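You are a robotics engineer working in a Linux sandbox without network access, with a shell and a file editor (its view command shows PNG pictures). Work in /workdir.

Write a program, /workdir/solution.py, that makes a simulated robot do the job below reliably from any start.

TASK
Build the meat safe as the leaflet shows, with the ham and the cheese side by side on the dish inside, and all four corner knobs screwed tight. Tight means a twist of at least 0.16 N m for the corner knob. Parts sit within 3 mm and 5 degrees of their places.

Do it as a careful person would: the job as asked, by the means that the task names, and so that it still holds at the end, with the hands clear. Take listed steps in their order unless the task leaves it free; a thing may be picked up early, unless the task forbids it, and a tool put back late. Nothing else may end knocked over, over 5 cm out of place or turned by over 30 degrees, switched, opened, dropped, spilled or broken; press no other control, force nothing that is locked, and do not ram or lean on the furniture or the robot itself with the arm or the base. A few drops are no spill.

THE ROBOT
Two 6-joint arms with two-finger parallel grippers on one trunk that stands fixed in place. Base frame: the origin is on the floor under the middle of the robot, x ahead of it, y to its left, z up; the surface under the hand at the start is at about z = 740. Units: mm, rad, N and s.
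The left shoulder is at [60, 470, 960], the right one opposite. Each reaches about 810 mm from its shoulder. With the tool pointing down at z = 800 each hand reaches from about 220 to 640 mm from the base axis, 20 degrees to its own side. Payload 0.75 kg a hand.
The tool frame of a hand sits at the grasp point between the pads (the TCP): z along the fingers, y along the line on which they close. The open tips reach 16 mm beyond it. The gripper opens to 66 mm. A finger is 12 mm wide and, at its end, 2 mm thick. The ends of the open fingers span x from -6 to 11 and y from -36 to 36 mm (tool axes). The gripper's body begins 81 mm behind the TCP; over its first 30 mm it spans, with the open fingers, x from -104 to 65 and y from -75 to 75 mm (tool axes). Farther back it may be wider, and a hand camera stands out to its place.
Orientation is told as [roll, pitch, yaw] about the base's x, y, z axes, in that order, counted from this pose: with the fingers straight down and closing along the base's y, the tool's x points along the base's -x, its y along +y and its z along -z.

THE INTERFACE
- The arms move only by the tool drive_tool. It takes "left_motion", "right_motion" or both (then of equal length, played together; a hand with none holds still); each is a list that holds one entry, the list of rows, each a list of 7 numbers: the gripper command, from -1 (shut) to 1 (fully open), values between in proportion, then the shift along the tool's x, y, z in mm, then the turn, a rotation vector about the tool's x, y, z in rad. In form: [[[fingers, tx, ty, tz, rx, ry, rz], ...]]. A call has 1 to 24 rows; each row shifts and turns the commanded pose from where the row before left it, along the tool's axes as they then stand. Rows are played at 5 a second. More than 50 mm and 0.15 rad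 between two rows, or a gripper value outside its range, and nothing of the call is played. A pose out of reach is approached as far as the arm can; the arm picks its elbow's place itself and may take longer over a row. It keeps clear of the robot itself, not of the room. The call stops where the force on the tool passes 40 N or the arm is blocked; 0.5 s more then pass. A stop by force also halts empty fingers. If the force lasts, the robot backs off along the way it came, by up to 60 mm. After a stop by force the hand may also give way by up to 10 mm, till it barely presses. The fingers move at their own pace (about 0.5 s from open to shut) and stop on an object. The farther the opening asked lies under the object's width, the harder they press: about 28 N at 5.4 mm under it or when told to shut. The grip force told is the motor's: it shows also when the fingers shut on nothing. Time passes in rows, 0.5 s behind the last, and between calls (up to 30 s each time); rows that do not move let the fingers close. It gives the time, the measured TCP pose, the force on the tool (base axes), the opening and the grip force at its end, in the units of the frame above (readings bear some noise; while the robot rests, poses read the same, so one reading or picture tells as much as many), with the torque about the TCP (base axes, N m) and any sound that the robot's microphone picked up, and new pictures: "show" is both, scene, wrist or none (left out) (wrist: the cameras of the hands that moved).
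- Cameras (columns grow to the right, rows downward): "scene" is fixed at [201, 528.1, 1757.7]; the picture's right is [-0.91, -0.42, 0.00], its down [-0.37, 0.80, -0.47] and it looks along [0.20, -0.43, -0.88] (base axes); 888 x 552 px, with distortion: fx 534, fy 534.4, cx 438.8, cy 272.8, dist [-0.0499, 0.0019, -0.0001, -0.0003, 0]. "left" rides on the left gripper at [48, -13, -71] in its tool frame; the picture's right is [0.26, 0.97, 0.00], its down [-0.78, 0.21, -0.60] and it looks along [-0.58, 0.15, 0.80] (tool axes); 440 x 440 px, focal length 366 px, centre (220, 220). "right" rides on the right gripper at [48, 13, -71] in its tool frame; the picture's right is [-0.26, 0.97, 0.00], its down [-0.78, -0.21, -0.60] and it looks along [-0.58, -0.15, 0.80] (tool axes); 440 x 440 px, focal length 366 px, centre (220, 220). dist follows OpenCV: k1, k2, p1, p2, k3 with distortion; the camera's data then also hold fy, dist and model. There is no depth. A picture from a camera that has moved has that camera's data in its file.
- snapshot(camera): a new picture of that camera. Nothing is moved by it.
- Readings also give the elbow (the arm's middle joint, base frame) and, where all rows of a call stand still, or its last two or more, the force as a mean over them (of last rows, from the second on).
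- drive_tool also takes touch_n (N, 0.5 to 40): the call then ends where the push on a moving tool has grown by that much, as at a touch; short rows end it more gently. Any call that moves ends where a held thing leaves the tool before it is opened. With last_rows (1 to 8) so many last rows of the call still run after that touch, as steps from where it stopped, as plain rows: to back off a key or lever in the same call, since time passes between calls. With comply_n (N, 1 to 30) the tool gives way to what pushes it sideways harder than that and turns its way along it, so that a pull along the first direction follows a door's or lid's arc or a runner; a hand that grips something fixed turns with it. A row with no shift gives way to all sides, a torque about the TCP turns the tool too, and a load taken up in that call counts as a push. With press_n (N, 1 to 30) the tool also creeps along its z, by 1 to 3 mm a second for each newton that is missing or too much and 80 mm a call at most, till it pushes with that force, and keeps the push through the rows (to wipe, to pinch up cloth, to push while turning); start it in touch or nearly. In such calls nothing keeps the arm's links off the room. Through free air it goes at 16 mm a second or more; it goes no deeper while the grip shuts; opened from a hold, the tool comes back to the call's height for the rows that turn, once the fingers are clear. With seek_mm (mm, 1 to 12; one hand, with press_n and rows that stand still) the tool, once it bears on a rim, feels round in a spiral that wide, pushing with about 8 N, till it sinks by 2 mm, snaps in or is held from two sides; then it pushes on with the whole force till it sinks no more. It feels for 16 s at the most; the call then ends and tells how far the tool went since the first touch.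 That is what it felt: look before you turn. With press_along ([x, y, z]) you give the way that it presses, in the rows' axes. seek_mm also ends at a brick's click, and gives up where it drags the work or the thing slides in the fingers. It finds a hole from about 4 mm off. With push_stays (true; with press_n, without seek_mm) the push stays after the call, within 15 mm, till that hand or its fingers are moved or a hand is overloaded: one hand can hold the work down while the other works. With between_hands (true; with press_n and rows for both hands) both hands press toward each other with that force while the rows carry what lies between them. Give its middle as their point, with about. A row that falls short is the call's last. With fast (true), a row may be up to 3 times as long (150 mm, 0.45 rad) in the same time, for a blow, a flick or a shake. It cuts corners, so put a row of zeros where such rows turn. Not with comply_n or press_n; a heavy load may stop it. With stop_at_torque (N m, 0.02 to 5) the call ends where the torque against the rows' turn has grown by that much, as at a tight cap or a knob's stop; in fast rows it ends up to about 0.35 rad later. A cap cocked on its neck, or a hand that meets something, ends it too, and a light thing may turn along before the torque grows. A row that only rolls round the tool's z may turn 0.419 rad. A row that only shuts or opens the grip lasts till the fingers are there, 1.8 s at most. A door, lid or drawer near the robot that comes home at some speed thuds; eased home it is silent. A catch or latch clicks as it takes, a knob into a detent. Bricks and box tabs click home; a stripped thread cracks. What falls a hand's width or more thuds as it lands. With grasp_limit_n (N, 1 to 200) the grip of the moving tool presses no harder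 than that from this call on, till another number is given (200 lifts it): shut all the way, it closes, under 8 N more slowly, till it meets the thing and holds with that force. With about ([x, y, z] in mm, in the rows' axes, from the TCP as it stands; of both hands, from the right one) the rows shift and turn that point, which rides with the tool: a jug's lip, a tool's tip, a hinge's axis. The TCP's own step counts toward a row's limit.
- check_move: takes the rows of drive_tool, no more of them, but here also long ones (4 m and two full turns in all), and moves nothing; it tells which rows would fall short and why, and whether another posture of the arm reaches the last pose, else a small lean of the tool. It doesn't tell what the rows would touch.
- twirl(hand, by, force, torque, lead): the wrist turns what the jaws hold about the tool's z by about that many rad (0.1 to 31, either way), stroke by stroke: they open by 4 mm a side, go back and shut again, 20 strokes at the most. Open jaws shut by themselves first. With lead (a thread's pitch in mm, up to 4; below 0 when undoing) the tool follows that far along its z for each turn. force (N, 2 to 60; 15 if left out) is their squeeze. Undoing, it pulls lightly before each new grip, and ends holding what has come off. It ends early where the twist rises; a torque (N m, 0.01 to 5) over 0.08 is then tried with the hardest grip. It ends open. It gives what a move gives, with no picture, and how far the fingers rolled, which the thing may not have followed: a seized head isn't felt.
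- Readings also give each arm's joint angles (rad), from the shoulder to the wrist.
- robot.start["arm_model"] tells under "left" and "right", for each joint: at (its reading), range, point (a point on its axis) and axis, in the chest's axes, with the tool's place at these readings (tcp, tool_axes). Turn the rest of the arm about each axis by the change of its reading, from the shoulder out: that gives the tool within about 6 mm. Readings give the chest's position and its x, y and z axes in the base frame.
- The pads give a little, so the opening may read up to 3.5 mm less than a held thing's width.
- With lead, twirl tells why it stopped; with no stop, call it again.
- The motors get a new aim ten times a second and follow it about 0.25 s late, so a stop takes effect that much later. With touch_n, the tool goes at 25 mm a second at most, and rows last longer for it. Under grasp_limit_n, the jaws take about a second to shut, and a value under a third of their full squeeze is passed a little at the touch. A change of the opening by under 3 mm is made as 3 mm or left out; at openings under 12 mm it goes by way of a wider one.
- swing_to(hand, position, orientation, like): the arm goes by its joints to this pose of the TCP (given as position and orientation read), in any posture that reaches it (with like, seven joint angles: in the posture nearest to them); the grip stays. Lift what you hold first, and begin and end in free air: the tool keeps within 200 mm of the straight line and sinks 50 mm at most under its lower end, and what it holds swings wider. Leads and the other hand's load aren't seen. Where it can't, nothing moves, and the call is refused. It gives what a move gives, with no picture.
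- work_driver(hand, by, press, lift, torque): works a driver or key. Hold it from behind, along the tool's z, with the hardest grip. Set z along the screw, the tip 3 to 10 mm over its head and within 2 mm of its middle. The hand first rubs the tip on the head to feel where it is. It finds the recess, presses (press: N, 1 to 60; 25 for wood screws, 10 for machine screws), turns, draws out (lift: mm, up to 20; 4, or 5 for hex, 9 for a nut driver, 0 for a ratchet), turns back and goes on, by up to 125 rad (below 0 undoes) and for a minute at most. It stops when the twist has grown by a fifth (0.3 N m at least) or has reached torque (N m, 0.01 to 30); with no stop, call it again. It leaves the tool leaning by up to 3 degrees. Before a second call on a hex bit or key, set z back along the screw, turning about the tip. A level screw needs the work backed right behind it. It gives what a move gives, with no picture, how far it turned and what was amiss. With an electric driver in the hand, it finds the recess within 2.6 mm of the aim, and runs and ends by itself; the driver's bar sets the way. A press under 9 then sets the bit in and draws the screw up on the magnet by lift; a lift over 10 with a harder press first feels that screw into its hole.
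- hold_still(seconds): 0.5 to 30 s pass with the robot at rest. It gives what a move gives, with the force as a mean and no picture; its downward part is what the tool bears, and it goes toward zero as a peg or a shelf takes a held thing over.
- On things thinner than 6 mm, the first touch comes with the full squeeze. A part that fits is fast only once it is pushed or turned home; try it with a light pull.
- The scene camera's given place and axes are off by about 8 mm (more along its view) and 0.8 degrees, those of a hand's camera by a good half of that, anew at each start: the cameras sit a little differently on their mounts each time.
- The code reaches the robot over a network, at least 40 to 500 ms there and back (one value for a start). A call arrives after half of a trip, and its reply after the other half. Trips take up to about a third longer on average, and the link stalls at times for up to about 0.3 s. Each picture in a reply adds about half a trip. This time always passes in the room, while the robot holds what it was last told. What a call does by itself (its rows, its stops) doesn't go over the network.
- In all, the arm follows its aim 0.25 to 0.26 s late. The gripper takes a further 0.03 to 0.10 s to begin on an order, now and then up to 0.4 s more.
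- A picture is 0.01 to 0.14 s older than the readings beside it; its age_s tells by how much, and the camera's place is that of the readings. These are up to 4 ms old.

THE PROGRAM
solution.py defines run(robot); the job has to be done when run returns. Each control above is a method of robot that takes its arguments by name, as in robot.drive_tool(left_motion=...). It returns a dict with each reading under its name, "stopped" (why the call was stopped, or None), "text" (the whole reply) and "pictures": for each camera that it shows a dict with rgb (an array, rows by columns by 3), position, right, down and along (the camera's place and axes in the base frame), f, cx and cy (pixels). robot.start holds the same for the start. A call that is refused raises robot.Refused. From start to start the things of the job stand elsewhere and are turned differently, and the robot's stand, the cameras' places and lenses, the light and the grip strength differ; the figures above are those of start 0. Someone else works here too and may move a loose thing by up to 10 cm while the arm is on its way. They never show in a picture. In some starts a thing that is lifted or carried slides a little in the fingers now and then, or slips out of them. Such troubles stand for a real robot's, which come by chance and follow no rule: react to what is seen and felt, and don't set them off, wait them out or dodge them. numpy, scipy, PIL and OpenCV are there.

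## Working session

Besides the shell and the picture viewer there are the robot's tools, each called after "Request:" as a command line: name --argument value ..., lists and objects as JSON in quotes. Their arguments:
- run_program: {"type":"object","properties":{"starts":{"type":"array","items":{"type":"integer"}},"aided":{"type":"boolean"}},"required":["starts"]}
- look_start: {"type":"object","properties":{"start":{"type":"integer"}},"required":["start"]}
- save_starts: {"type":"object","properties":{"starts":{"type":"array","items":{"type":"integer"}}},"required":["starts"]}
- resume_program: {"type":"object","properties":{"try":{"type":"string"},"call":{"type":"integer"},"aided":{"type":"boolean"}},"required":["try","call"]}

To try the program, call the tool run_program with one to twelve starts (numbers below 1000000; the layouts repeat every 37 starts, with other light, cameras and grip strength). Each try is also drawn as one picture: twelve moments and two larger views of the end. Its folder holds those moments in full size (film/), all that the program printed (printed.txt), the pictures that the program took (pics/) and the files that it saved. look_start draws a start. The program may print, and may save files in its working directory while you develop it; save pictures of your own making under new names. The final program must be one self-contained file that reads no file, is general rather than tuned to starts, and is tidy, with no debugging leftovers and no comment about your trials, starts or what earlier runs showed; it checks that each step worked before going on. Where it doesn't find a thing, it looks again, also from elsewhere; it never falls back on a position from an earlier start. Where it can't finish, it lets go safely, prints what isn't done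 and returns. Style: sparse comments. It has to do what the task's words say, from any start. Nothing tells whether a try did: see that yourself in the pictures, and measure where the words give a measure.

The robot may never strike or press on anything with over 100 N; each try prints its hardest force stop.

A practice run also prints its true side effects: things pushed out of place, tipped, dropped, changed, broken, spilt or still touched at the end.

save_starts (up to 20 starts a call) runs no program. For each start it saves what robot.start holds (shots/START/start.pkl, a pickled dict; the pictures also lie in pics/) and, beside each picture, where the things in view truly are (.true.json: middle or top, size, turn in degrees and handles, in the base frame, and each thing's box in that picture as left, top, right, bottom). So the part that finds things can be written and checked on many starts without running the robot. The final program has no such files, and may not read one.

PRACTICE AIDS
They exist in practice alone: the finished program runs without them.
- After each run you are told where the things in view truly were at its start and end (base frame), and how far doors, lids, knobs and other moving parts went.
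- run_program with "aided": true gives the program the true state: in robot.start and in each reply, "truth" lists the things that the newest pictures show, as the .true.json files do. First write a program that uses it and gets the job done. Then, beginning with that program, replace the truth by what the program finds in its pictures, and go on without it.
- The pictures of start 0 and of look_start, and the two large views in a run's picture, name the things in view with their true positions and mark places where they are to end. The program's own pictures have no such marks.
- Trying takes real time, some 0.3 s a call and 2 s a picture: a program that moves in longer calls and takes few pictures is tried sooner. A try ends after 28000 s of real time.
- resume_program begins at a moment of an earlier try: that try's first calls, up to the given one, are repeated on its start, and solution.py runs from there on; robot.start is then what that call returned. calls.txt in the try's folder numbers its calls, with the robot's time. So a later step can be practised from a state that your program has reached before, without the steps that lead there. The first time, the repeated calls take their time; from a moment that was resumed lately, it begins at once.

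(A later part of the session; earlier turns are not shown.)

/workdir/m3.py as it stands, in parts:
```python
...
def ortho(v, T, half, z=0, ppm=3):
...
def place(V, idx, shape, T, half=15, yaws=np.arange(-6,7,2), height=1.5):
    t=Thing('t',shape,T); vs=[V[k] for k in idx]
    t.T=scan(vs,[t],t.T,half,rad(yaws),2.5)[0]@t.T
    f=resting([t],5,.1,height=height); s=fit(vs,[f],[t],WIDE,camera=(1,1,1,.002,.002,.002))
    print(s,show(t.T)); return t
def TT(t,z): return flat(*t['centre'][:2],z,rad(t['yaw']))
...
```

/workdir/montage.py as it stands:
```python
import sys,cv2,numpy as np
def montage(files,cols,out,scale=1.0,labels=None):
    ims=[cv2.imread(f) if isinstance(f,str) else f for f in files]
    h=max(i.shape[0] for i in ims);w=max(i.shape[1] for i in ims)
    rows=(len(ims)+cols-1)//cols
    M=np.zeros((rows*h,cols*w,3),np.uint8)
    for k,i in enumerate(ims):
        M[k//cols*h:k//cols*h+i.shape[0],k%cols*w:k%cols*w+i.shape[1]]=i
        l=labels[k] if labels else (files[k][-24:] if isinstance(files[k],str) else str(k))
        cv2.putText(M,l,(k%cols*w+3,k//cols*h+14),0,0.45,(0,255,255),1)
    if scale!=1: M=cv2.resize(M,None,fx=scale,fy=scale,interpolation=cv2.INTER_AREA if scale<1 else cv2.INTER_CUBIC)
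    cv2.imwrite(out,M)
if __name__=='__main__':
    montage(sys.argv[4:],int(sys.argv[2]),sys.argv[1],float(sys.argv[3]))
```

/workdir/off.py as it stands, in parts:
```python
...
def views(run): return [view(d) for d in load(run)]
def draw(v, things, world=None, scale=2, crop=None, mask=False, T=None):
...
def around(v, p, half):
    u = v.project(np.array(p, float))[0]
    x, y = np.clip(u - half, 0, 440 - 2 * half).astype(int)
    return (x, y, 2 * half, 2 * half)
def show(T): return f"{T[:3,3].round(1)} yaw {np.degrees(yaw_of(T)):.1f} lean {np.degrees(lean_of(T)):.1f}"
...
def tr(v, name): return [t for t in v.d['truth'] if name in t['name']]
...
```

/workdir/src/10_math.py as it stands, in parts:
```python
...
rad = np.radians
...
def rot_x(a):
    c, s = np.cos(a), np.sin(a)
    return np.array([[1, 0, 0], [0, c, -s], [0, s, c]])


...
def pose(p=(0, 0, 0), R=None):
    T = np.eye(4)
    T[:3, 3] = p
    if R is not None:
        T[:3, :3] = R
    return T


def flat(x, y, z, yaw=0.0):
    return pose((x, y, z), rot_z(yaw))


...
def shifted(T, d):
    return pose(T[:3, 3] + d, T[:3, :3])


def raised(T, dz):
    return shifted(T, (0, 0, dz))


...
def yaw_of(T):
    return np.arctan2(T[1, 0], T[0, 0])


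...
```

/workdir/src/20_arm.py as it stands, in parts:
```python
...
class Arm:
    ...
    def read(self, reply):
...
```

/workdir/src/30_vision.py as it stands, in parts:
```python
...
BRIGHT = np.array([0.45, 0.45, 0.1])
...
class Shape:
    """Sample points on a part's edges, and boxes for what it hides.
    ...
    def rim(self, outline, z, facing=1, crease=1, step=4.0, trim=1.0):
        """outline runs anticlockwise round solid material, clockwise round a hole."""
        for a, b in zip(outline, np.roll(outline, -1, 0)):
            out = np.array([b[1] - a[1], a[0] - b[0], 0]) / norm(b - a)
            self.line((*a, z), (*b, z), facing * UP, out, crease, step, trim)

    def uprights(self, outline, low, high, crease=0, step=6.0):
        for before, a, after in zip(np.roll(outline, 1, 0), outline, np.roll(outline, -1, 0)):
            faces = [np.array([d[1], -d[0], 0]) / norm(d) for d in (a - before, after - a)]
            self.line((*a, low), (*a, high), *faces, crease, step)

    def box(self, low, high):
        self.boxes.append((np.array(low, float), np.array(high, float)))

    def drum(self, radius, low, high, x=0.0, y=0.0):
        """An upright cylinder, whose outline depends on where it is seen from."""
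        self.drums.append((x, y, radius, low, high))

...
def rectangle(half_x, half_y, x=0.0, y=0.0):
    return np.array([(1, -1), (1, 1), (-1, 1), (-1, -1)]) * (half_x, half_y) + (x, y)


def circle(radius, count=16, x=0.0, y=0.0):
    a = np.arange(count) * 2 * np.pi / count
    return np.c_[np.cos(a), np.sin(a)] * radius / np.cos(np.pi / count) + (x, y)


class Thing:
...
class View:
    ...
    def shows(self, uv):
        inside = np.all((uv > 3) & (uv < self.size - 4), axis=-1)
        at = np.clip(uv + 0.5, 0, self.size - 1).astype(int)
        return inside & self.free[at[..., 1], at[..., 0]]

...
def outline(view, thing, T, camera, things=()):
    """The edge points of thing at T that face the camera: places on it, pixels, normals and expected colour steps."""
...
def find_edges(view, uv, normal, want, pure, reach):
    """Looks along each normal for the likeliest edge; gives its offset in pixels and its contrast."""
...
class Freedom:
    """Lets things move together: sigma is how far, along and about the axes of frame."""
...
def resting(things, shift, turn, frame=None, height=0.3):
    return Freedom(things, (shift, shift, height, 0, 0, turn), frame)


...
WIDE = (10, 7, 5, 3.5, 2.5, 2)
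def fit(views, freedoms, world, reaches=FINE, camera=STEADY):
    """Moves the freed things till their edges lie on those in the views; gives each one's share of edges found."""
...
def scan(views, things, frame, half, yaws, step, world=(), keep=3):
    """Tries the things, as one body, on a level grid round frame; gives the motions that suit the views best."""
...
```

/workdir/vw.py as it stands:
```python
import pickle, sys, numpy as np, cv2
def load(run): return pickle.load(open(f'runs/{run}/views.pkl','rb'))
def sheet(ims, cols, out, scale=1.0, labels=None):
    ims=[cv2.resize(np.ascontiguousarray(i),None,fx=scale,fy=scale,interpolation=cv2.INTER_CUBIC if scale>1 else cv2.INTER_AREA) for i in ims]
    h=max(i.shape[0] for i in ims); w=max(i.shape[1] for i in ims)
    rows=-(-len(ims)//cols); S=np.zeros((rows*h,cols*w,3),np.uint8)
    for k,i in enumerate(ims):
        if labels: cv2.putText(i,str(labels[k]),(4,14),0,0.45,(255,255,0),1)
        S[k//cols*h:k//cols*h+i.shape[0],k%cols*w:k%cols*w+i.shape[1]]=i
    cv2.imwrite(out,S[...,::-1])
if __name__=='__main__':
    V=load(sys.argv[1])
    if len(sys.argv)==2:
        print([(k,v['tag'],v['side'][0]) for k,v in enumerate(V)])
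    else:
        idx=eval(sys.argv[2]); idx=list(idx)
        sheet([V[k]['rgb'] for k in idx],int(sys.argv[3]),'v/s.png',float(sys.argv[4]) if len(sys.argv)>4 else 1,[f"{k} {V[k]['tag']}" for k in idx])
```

View /workdir/v/a.png

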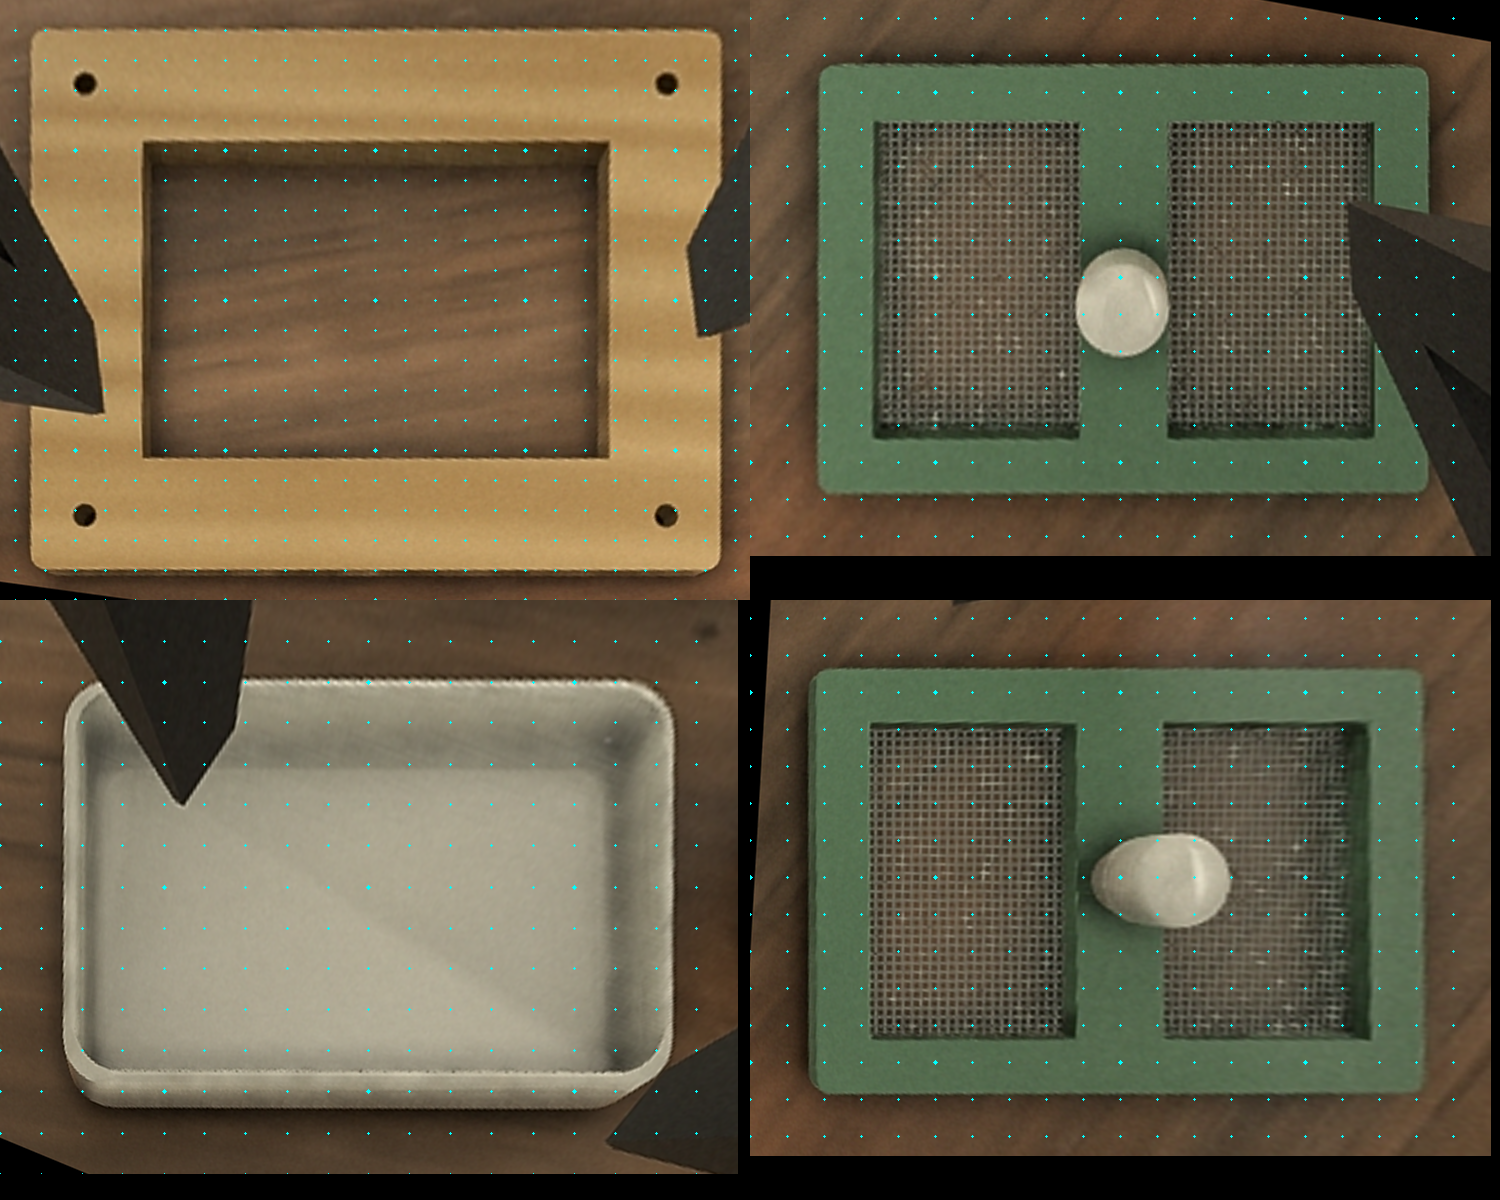

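```bash
cd /workdir && cat > src/40_parts.py <<'EOF'


# ---------------------------------------------------------------- the parts

WOOD = (0.0, 1.5, -1.5)
GREEN = (-1.6, 1.6, 0.0)
RED = (1.5, -1.5, 0.0)
YELLOW = (0.5, 0.7, -1.2)
WHITE = (0.1, 0.3, 0.6)
BASE_TOP = 28.6
POST_HEIGHT = 124.0
TENON = 14.0
STUD = 24.0
BOARD = 12.0
RACK_TOP = 22.0
CORNERS = np.array([(97.0, 72.0), (-97.0, 72.0), (-97.0, -72.0), (97.0, -72.0)])


def base_shape():
    """Origin: middle of the top face, x along its length."""
    s = Shape(WOOD, top=BRIGHT)
    s.rim(rectangle(115, 90), 0, step=6, trim=8)
    for x, y in CORNERS:
        s.rim(rectangle(8.25, 8.25, x, y)[::-1], 0, step=3, trim=1.5)
    s.box((-115, -90, -BASE_TOP), (115, 90, 0))
    return s


def frame_shape():
    """Origin: middle of the top face."""
    s = Shape(WOOD, top=BRIGHT)
    s.rim(rectangle(115, 90), 0, step=6, trim=8)
    s.rim(rectangle(77.7, 52.7)[::-1], 0, step=6, trim=3)
    for x, y in CORNERS:
        s.rim(circle(3.8, 8, x, y)[::-1], 0, trim=0)
    for side in (-1, 1):
        s.box((-115, 71.4 * side - 18.6, -BOARD), (115, 71.4 * side + 18.6, 0))
        s.box((96.4 * side - 18.6, -90, -BOARD), (96.4 * side + 18.6, 90, 0))
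    return s


def post_shape():
    """Origin: middle of the shoulder above the tenon; the grooves face +x and +y."""
    s = Shape(WOOD, top=BRIGHT)
    section = np.array([(13, -13), (13, -4), (6, -4), (6, 4), (13, 4), (13, 13),
                        (4, 13), (4, 6), (-4, 6), (-4, 13), (-13, 13), (-13, -13)], float)
    s.rim(section, POST_HEIGHT, crease=0, step=2.5)
    s.rim(section, 0, facing=-1, crease=-1, step=2.5)
    s.uprights(section, 1, POST_HEIGHT - 1)
    s.rim(rectangle(7.5, 7.5), -TENON, facing=-1, crease=-1, step=2.5, trim=2)
    s.uprights(rectangle(7.5, 7.5), 2 - TENON, 0, step=2.5)
    s.drum(2.9, POST_HEIGHT + 2, POST_HEIGHT + STUD - 2)
    for low, high in (((-13, -13), (6, 6)), ((-13, -13), (13, -4)), ((-13, -13), (-4, 13)), ((4, 4), (13, 13))):
        s.box((*low, 0), (*high, POST_HEIGHT))
    s.box((-7.5, -7.5, -TENON), (7.5, 7.5, 0))
    s.box((-2.4, -2.4, POST_HEIGHT), (2.4, 2.4, POST_HEIGHT + STUD))
    return s


def panel_shape(half, border=14.0):
    """Origin: middle of the lower edge, x along it."""
    s = Shape(GREEN, pure=True)
    s.rim(rectangle(half, 3), POST_HEIGHT, crease=0, step=5)
    s.rim(rectangle(half, 3), 0, facing=-1, crease=-1, step=5)
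    s.uprights(rectangle(half, 3), 1, POST_HEIGHT - 1, crease=-1)
    for z in (0, POST_HEIGHT - border):
        s.box((-half, -3, z), (half, 3, z + border))
    for x in (-half, half - border):
        s.box((x, -3, 0), (x + border, 3, POST_HEIGHT))
    return s


def lid_shape():
    """Origin: middle of the top face."""
    s = Shape(GREEN, pure=True)
    s.rim(rectangle(83, 58), 0, crease=-1, step=5, trim=5)
    s.rim(rectangle(83, 58), -7, facing=-1, crease=-1, step=5, trim=5)
    for x in (-39.7, 39.7):
        s.rim(rectangle(27.7, 42.5, x)[::-1], 0, crease=-1, step=6, trim=3)
    s.box((-83, -58, -7), (83, 58, 0))
    s.box((-77, -52, -14), (77, 52, 0))
    s.box((-9, -9, 0), (9, 9, 24))
    return s


def dish_shape():
    """Origin: middle of the foot."""
    s = Shape(WHITE)
    s.rim(rectangle(75, 50), 17.5, crease=-1, trim=13)
    s.rim(rectangle(74, 49), 0.5, facing=-1, crease=-1, trim=13)
    s.box((-72, -47, 0), (72, 47, 3))
    for side in (-1, 1):
        s.box((-70, 48.5 * side - 1.5, 0), (70, 48.5 * side + 1.5, 18))
        s.box((73.5 * side - 1.5, -45, 0), (73.5 * side + 1.5, 45, 18))
    return s


def round_shape(tint, radius, height, bevel, pure):
    """Origin: middle of the foot."""
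    s = Shape(tint, pure)
    count = int(radius) + 8
    s.rim(circle(radius - 0.4 * bevel, count), height - 0.4 * bevel, crease=-1, step=9, trim=0)
    s.rim(circle(radius - 0.3, count), 0.3, facing=-1, crease=-1, step=9, trim=0)
    s.drum(radius, 1, height - bevel)
    s.box((-0.8 * radius, -0.8 * radius, 0), (0.8 * radius, 0.8 * radius, height))
    return s


def ham_shape():
    """Origin: middle of the foot, y along its length."""
    s = Shape(RED, pure=True)
    s.rim(rectangle(24, 36), 37, crease=-1, trim=6)
    s.rim(rectangle(24, 36), 1, facing=-1, crease=-1, trim=6)
    s.uprights(rectangle(23.5, 35.5), 5, 33, crease=-1)
    s.box((-25, -37, 0), (25, 37, 38))
    return s
EOF
cat > m4.py <<'EOF'
from m3 import *
for run,ix in (('006_start0',dict(lid=(33,34,35),dish=(38,39),knob=(30,31,32),cheese=(36,37),ham=(37,38,39,27))),):
    V=views(run); g=lambda n,k=0:tr(V[0],n)[k]
    sh=lambda T:shifted(T,(8,5,0))
    l=place(V,ix['lid'],lid_shape(),sh(TT(g('lid'),754)))
    d=place(V,ix['dish'],dish_shape(),sh(TT(g('dish'),740)))
    k=place(V,ix['knob'],round_shape(WHITE,12.5,21,2.5,False),sh(TT(g('knob'),740)),yaws=[0])
    c=place(V,ix['cheese'],round_shape(YELLOW,27.5,36,3,True),sh(TT(g('cheese'),740)),yaws=[0])
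    h=place(V,ix['ham'],ham_shape(),sh(TT(g('ham'),740)))
    ims=[]
    for t,i,half in ((l,34,130),(d,39,165),(k,31,45),(c,37,80),(h,37,75),(h,38,75),(h,27,60),(l,27,80)):
        ims.append(cv2.resize(draw(V[i],[t],scale=220/half,crop=around(V[i],t.T[:3,3]+(0,0,12),half)),(440,440)))
    sheet(ims,4,'v/a.png')
EOF
python3 m4.py
```

```text
[np.float64(1.0)] [ 632.1 -406.6  752.7] yaw 39.6 lean 0.0
[np.float64(0.7237569060773481)] [627.2  78.3 739.5] yaw -81.2 lean 0.0
[np.float64(0.84)] [ 357.8 -371.1  738.3] yaw 143.5 lean 0.0
[np.float64(0.5955056179775281)] [ 617.4 -216.2  738.2] yaw -166.3 lean 0.0
[0.0] [635.5 -70.5 740. ] yaw -5.0 lean 0.0
```

View /workdir/v/a.png

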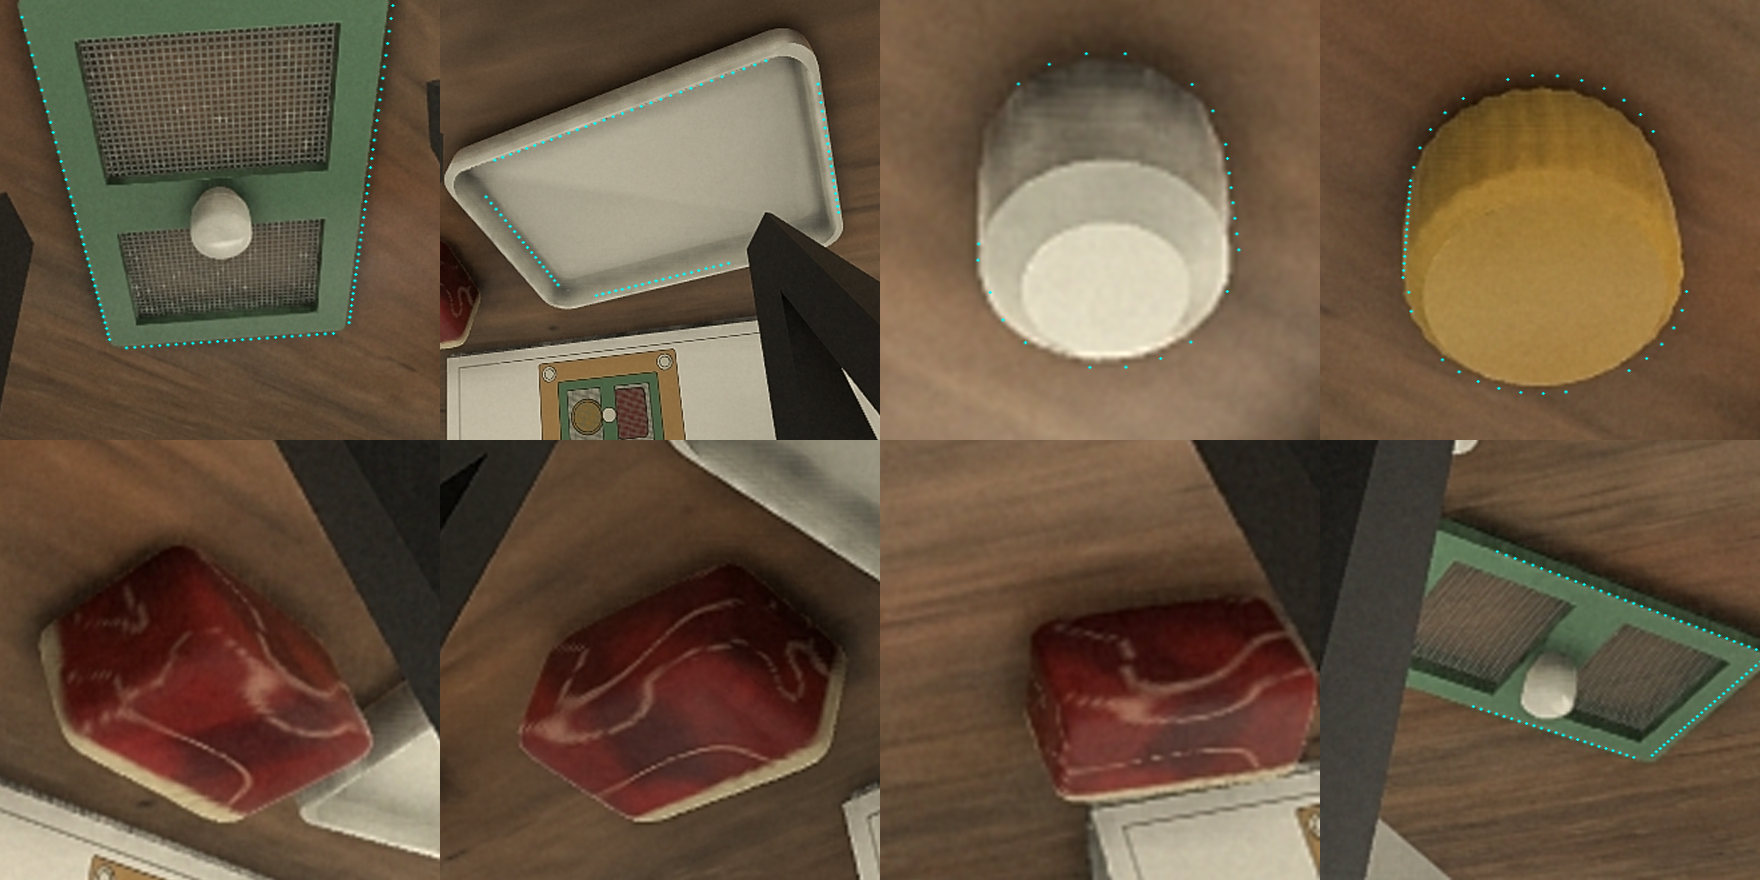

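```bash
cd /workdir && python3 - <<'EOF'
import re
s=open('m3.py').read()
s=s[:s.index('def frame_shape')]
s+='''
def dims(vs, make, params, T, sig, rounds=3, world=()):
    def cost(pr):
        p=Thing('p',make(**pr),T.copy()); c=0;n=0
        fit(vs,[Freedom([p],sig)],[p]+list(world),(4,3),camera=(0,)*6)
        for v in vs:
            q=Thing('p',p.shape,p.T.copy()); fit([v],[Freedom([q],(.5,.5,.2,0,0,.002))],[q]+list(world),(3,2.5),camera=(0,)*6)
            pts,uv,nm,w=outline(v,q,q.T,v.T,[q]+list(world)); ok=v.shows(uv)
            if not ok.any(): continue
            o,ct=find_edges(v,uv[ok],nm[ok],w[ok],p.shape.pure,4)
            c+=np.where(ct>0.035,np.minimum(np.abs(o),3),3).sum(); n+=ok.sum()
        return c/max(n,1),p.T
    for r in range(rounds):
        for k,(val,st) in list(params.items()):
            cs=[]
            for d in (-2,-1,0,1,2):
                pr={a:b[0] for a,b in params.items()}; pr[k]=val+d*st; cs.append(cost(pr))
            j=int(np.argmin([c[0] for c in cs])); params[k]=(val+(j-2)*st,st*0.6); T=cs[j][1]
    pr={a:round(b[0],2) for a,b in params.items()}; print(pr,round(cs[j][0],2),show(T))
    return Thing('p',make(**pr),T)
'''
open('m3.py','w').write(s)
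EOF
cat > m4.py <<'EOF'
from m3 import *
def rnd(tint,pure,H):
    def make(r,rt,hb,rb):
        s=Shape(tint,pure); n=24
        s.rim(circle(rt,n),H,crease=-1 if pure else 1,step=19,trim=0); s.rim(circle(rb,n),0.3,facing=-1,crease=-1,step=19,trim=0); s.drum(r,2,H-hb)
        s.rim(circle(r,n),H-hb,crease=-1,step=19,trim=0) if 0 else None
        return s
    return make
def ham(x0,x1,y,top,bot):
    s=Shape(RED,True); R=rectangle((x1-x0)/2,y,(x0+x1)/2)
    s.rim(R,top,crease=-1,trim=6); s.rim(R,bot,facing=-1,crease=-1,trim=6); s.uprights(R,6,32,crease=-1); return s
def lid(top,low,wx0,wx1,wy):
    s=Shape(GREEN,True); s.rim(rectangle(83,58),top,crease=-1,step=5,trim=5); s.rim(rectangle(83,58),low,facing=-1,crease=-1,step=5,trim=5)
    for k in (-1,1): s.rim(rectangle((wx1-wx0)/2,wy,k*(wx0+wx1)/2)[::-1],top,crease=-1,step=6,trim=3)
    return s
def dish(x,y,top,b):
    s=Shape(WHITE); s.rim(rectangle(x,y),top,crease=-1,trim=13); s.rim(rectangle(x-b,y-b),0.5,facing=-1,crease=-1,trim=13); return s
ims=[]
for run,ix in (('006_start0',dict(lid=(27,29,33,34,35),dish=(38,39,19,20,28),knob=(30,31,32),cheese=(36,37,27),ham=(37,38,39,27,19))),):
    V=views(run); g=lambda n,k=0:tr(V[0],n)[k]; vs=lambda n:[V[k] for k in ix[n]]
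    sh=lambda T:shifted(T,(8,5,0)); sig=(3,3,.7,0,0,.03)
    l=place(V,ix['lid'],lid_shape(),sh(TT(g('lid'),753)))
    l=dims(vs('lid'),lid,dict(top=(14,.7),low=(7,.7),wx0=(12,.4),wx1=(67.5,.4),wy=(42.5,.4)),raised(l.T,738.8-l.T[2,3]),(3,3,.01,0,0,.03))
    d=place(V,ix['dish'],dish_shape(),sh(TT(g('dish'),740)))
    d=dims(vs('dish'),dish,dict(x=(75,.5),y=(50,.5),top=(17.5,.5),b=(1,1)),d.T,sig)
    k=place(V,ix['knob'],round_shape(WHITE,12,21,4,False),sh(TT(g('knob'),740)),yaws=[0])
    k=dims(vs('knob'),rnd(WHITE,False,21),dict(r=(12,.3),rt=(8,.5),hb=(4,1),rb=(12,.5)),k.T,sig)
    c=place(V,ix['cheese'],round_shape(YELLOW,26.5,36,5,True),sh(TT(g('cheese'),740)),yaws=[0])
    c=dims(vs('cheese'),rnd(YELLOW,True,36),dict(r=(27,.4),rt=(24,.7),hb=(4,1),rb=(25,.7)),c.T,sig)
    h=place(V,ix['ham'],ham(-24,20,36,37,1),sh(TT(g('ham'),740)))
    h=dims(vs('ham'),ham,dict(x0=(-24,.7),x1=(20,.7),y=(36,.7),top=(37,.7),bot=(1,.7)),h.T,sig)
    for t,i,half in ((l,29,80),(d,39,165),(k,31,45),(c,37,80),(h,37,75),(h,38,75),(h,27,60),(h,19,60)):
        ims.append(cv2.resize(draw(V[i],[t],scale=200/half,crop=around(V[i],t.T[:3,3]+(0,0,12),half)),(400,400)))
    sheet(ims,4,'v/a.png')
EOF
python3 m4.py; ls runs/004_start0/pics | head -40 | tr '\n' ' '
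```

```text
[np.float64(0.9816053511705686)] [ 632.7 -405.1  752.8] yaw 39.6 lean 0.0
{'top': 14.0, 'low': 5.63, 'wx0': 12.0, 'wx1': 67.74, 'wy': 43.04} 0.41 [ 633.2 -406.7  738.8] yaw 39.6 lean 0.0
[np.float64(1.0)] [615.1  75.2 739.4] yaw -81.2 lean 0.0
{'x': 74.9, 'y': 49.5, 'top': 16.04, 'b': 0.4} 0.19 [615.4  75.3 740.7] yaw -81.2 lean 0.0
[np.float64(0.8793103448275862)] [ 357.  -371.   741.3] yaw 147.0 lean 0.0
{'r': 12.23, 'rt': 8.0, 'hb': 2.8, 'rb': 12.0} 0.7 [ 358.  -371.1  739.4] yaw 147.0 lean 0.0
[np.float64(0.8809523809523809)] [ 617.8 -216.5  740.9] yaw -171.4 lean 0.0
{'r': 26.2, 'rt': 23.38, 'hb': 5.04, 'rb': 24.75} 0.62 [ 618.  -216.5  739.5] yaw -171.4 lean 0.0
[np.float64(0.5167464114832536)] [645.5 -72.  736.6] yaw 0.8 lean 0.0
{'x0': -23.44, 'x1': 18.6, 'y': 34.18, 'top': 35.6, 'bot': 1.7} 0.73 [646.5 -72.1 737.9] yaw -4.1 lean 0.0
000_left.json 000_left.png 000_right.json 000_right.png 000_scene.json 000_scene.png 004_right.json 004_right.png 006_left.json 006_left.png 007_left.json 007_left.png 008_left.json 008_left.png 010_left.json 010_left.png 011_left.json 011_left.png 012_left.json 012_left.png 014_left.json 014_left.png 015_left.json 015_left.png 018_left.json 018_left.png 019_left.json 019_left.png 020_left.json 020_left.png 022_left.json 022_left.png 023_left.json 023_left.png 024_left.json 024_left.png 026_right.json 026_right.png 027_right.json 027_right.png 
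```

View /workdir/v/a.png

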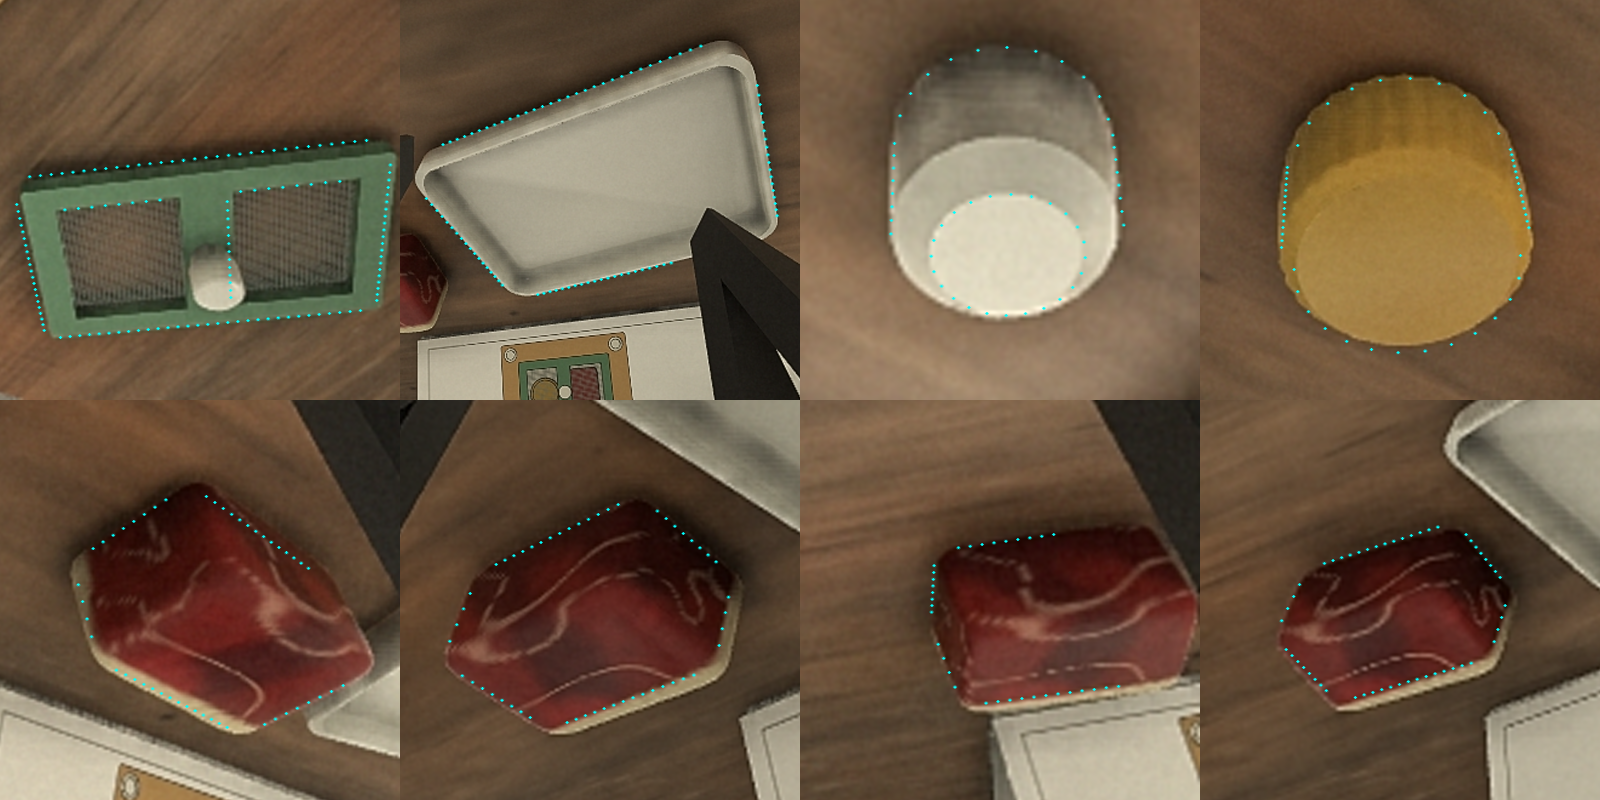

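```bash
cd /workdir && python3 montage.py v/b.png 7 0.45 runs/004_start0/pics/0[0-2]*_left.png runs/004_start0/pics/02*_right.png && cat > m5.py <<'EOF'
from m3 import *
V=views('006_start0'); g=lambda n:tr(V[0],n); sh=lambda T:shifted(T,(6,5,0))
P=[Thing('p',post_shape(),sh(TT(t,762))) for t in g('post')]
vs=V[18:23]
M=scan(vs,P,P[1].T,12,rad(np.arange(-4,5,2)),2)[0]
for p in P: p.T=M@p.T
print(fit(vs,[resting(P,4,.03,height=2)]+[resting([p],.5,.02) for p in P],P,WIDE,camera=(1,1,1,.002,.002,.002)),[show(p.T) for p in P])
N=[Thing('n',panel_shape(t['size'][0]/2),sh(TT(t,748))) for t in g('panel')]
vs=V[21:27]
M=scan(vs,N,N[1].T,12,rad(np.arange(-4,5,2)),2)[0]
for p in N: p.T=M@p.T
print(fit(vs,[resting(N,4,.03,height=2)]+[Freedom([p],(1,.5,.3,.02,0,.005)) for p in N],N+P,WIDE,camera=(1,1,1,.002,.002,.002)),[show(p.T) for p in N])
PR=flat(*np.mean([p.T[:3,3] for p in P],0),0); NR=flat(*np.mean([p.T[:2,3] for p in N],0),762,yaw_of(N[0].T))
sheet([draw(V[20],P+N,scale=1.5),draw(V[25],P+N,scale=1.5),ortho(V[23],N[3].T@pose((0,0,62),rot_x(np.pi/2)),(80,80),ppm=4),ortho(V[22],PR,(130,40),ppm=2.5),ortho(V[25],NR,(80,120),ppm=2.7),ortho(V[18],PR,(130,40),ppm=2.5)],3,'v/a.png')
EOF
python3 m5.py
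```

```text
[np.float64(0.8214731585518102), np.float64(0.7926701570680629), np.float64(0.7380660954712362), np.float64(0.8333333333333334)] ['[364.3 234.7 763.3] yaw -88.8 lean 0.0', '[424.7 235.8 763.3] yaw -178.8 lean 0.0', '[484.9 236.9 763.3] yaw -88.9 lean 0.0', '[545.3 237.9 763.4] yaw 0.7 lean 0.0']
[np.float64(0.5912408759124088), np.float64(0.512539184952978), np.float64(0.5267379679144385), np.float64(0.5606557377049181)] ['[437.1 444.6 746.5] yaw 3.2 lean 0.6', '[439.6 395.4 746.3] yaw 3.2 lean 0.0', '[442.5 347.2 746.5] yaw 3.2 lean 0.0', '[445.2 298.9 746.5] yaw 3.3 lean 0.1']
```

View /workdir/v/a.png

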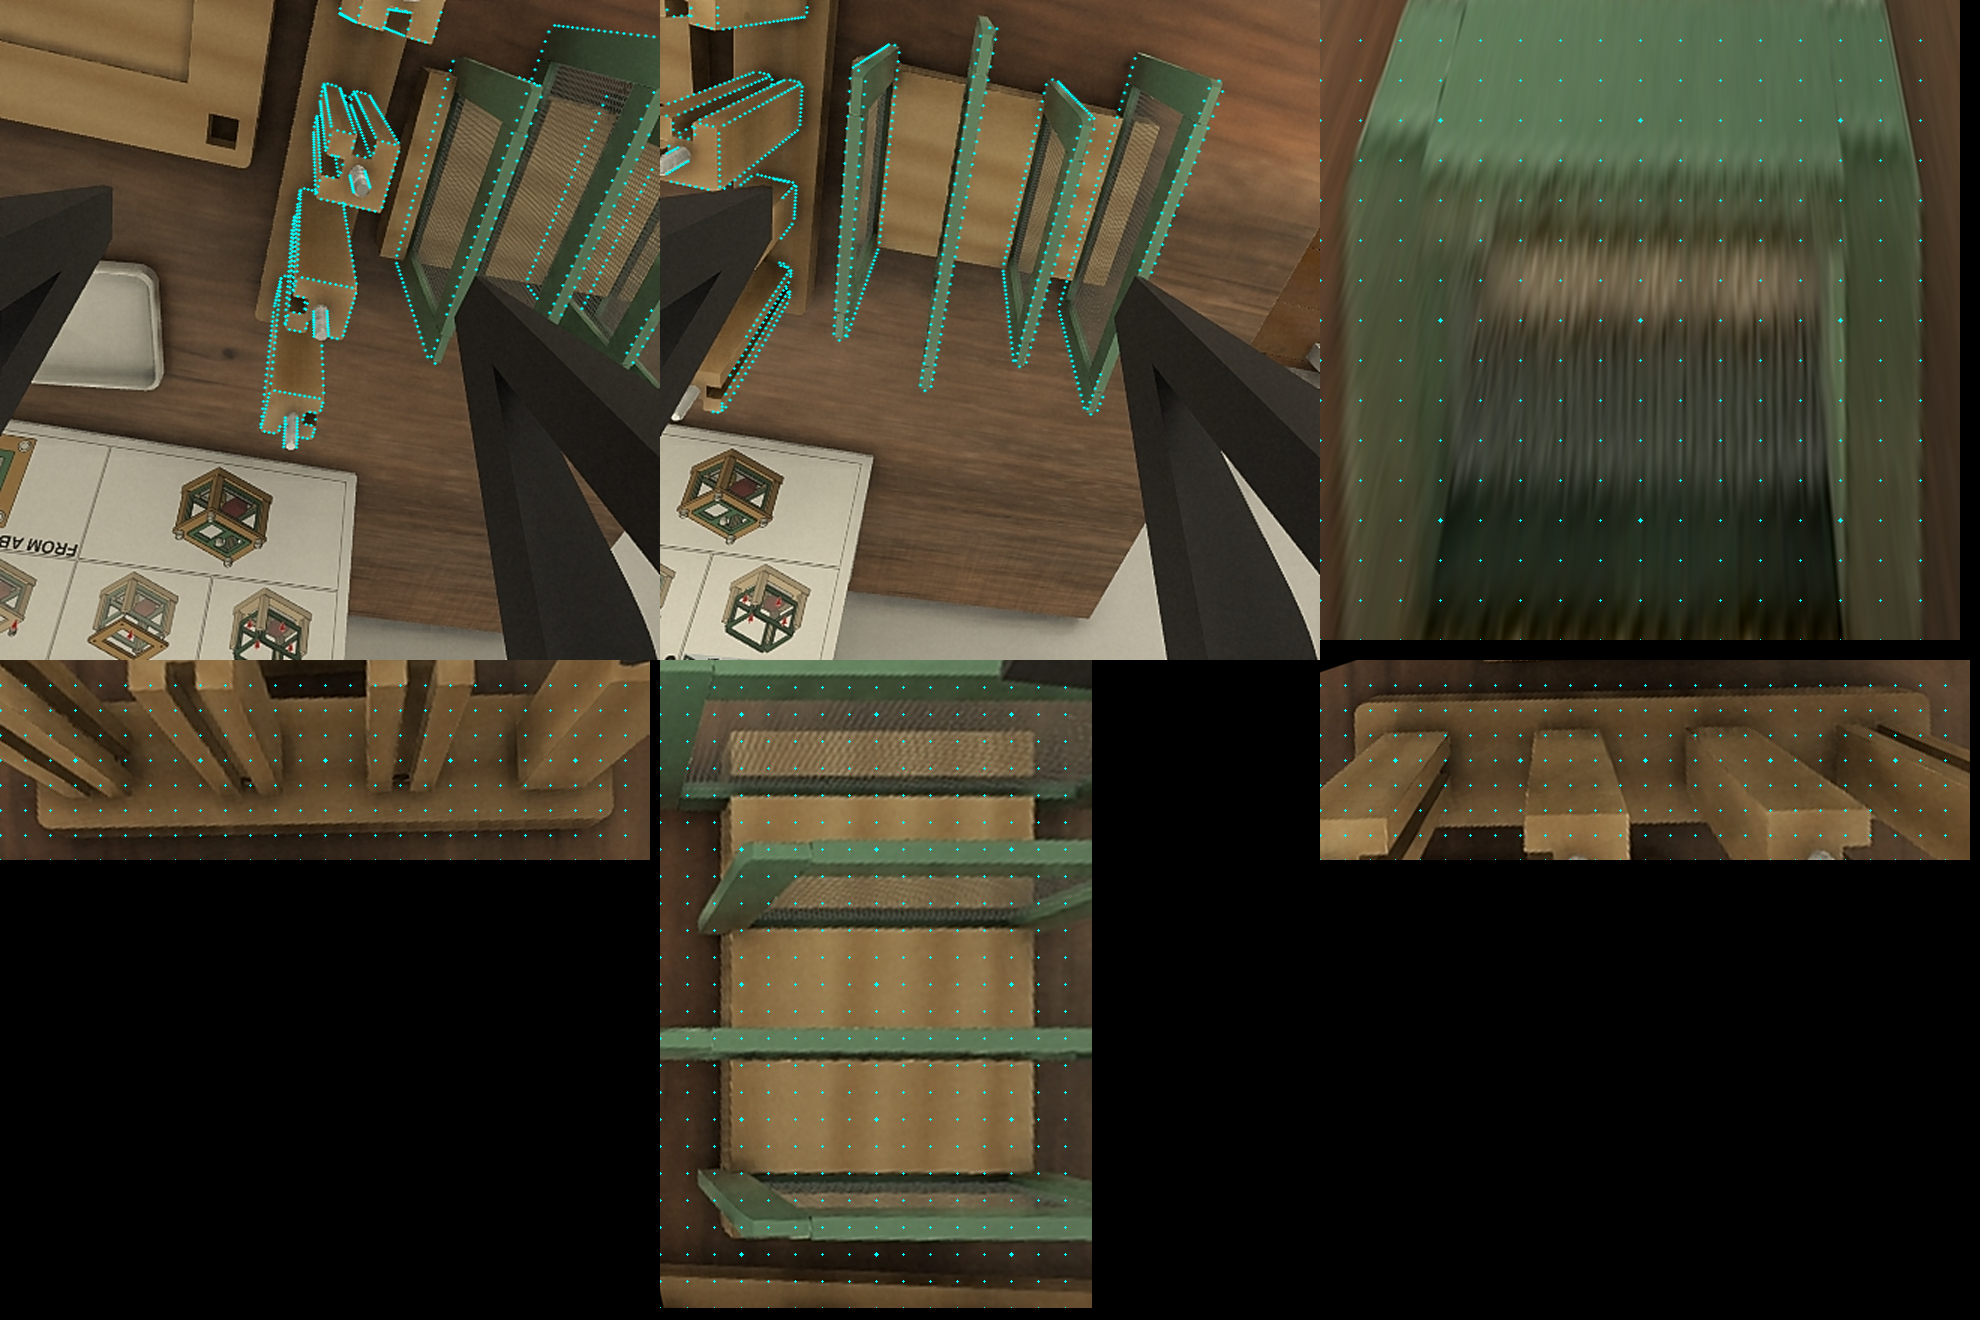

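View /workdir/v/b.png

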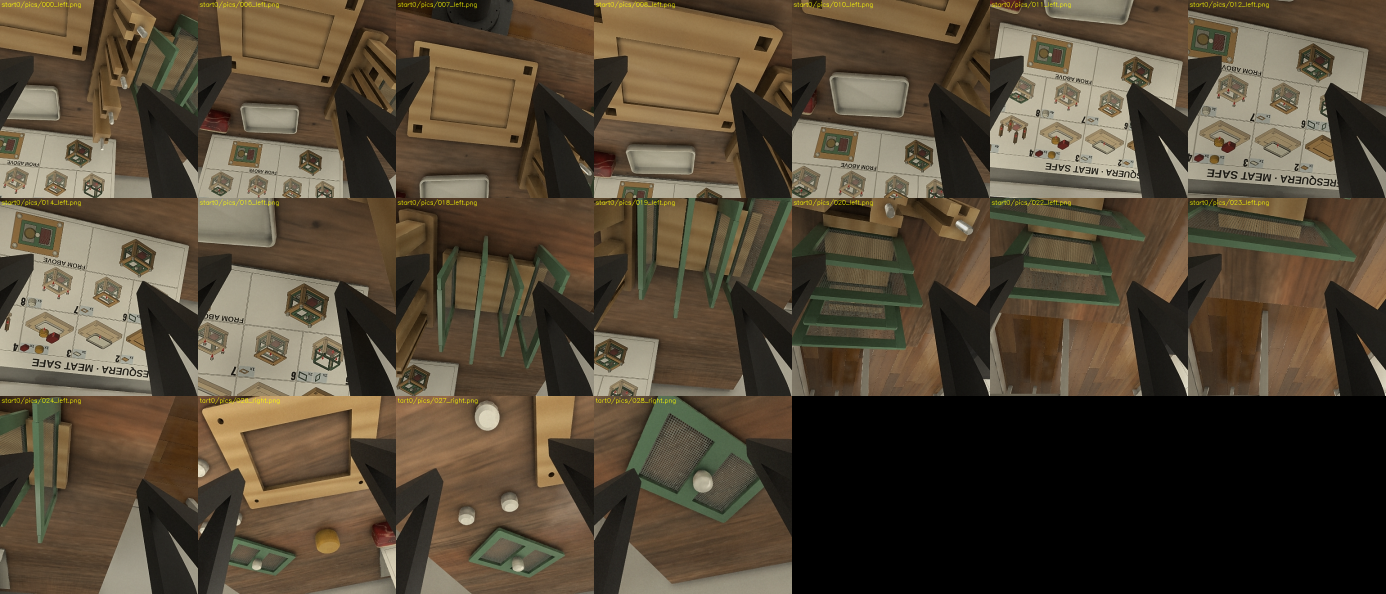

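```bash
cd /workdir && python3 - <<'EOF'
from off import *
im=cv2.imread('runs/004_start0/pics/012_left.png')[...,::-1]
a=cv2.resize(np.ascontiguousarray(im[190:320,20:190][::-1,::-1]),None,fx=4,fy=4,interpolation=cv2.INTER_CUBIC)
V=views('006_start0')
b=cv2.resize(np.ascontiguousarray(V[39].rgb[280:400,65:205][::-1,::-1]),None,fx=4,fy=4,interpolation=cv2.INTER_CUBIC)
c=draw(V[47],[],scale=3,crop=(250,60,190,170))
sheet([a,b,c],3,'v/a.png')
EOF
```

```text
(no output)
```

View /workdir/v/a.png

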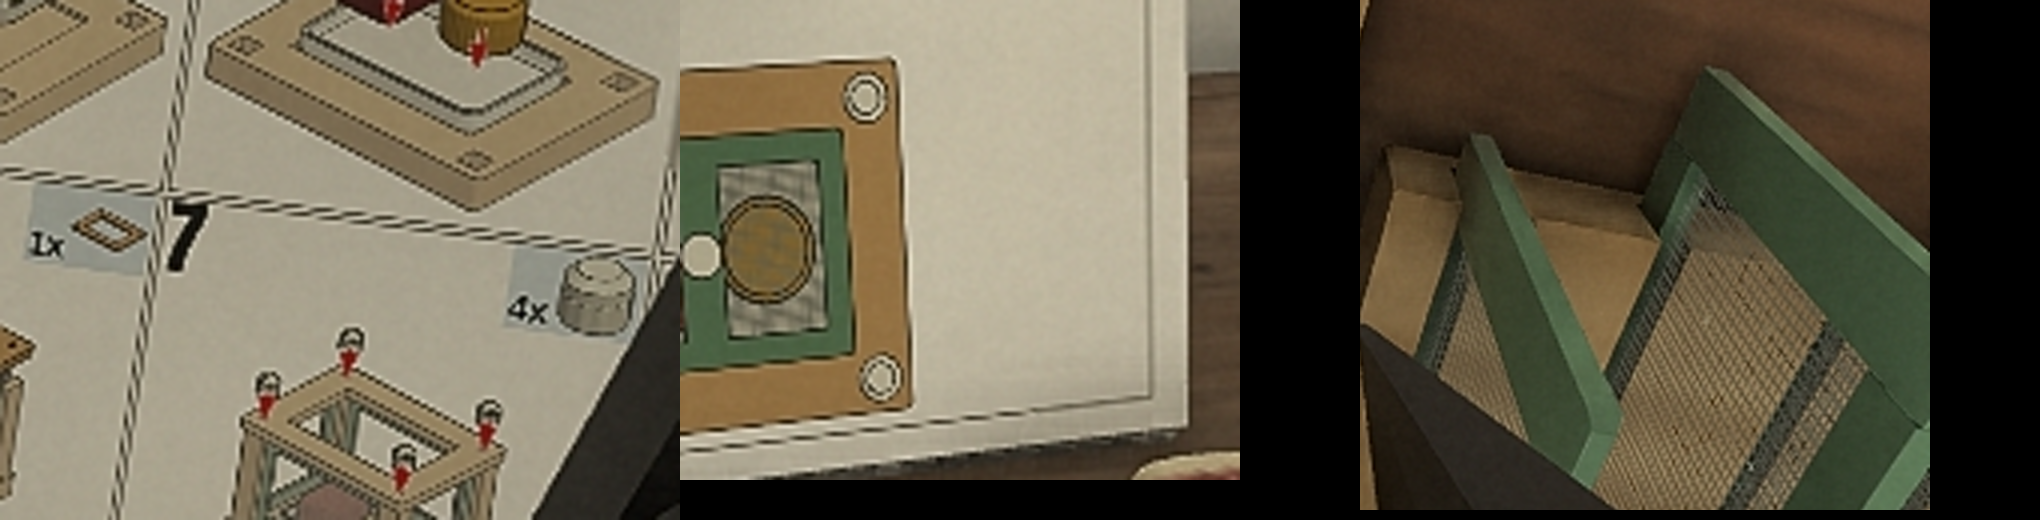

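```bash
cd /workdir && python3 - <<'EOF'
from off import *
im=cv2.imread('runs/004_start0/pics/012_left.png')[...,::-1]
a=cv2.resize(np.ascontiguousarray(im[240:350,30:160][::-1,::-1]),None,fx=4,fy=4,interpolation=cv2.INTER_CUBIC)
V=views('006_start0')
b=cv2.resize(np.ascontiguousarray(V[39].rgb[280:390,140:270][::-1,::-1]),None,fx=4,fy=4,interpolation=cv2.INTER_CUBIC)
sheet([a,b],2,'v/a.png')
EOF
```

```text
(no output)
```

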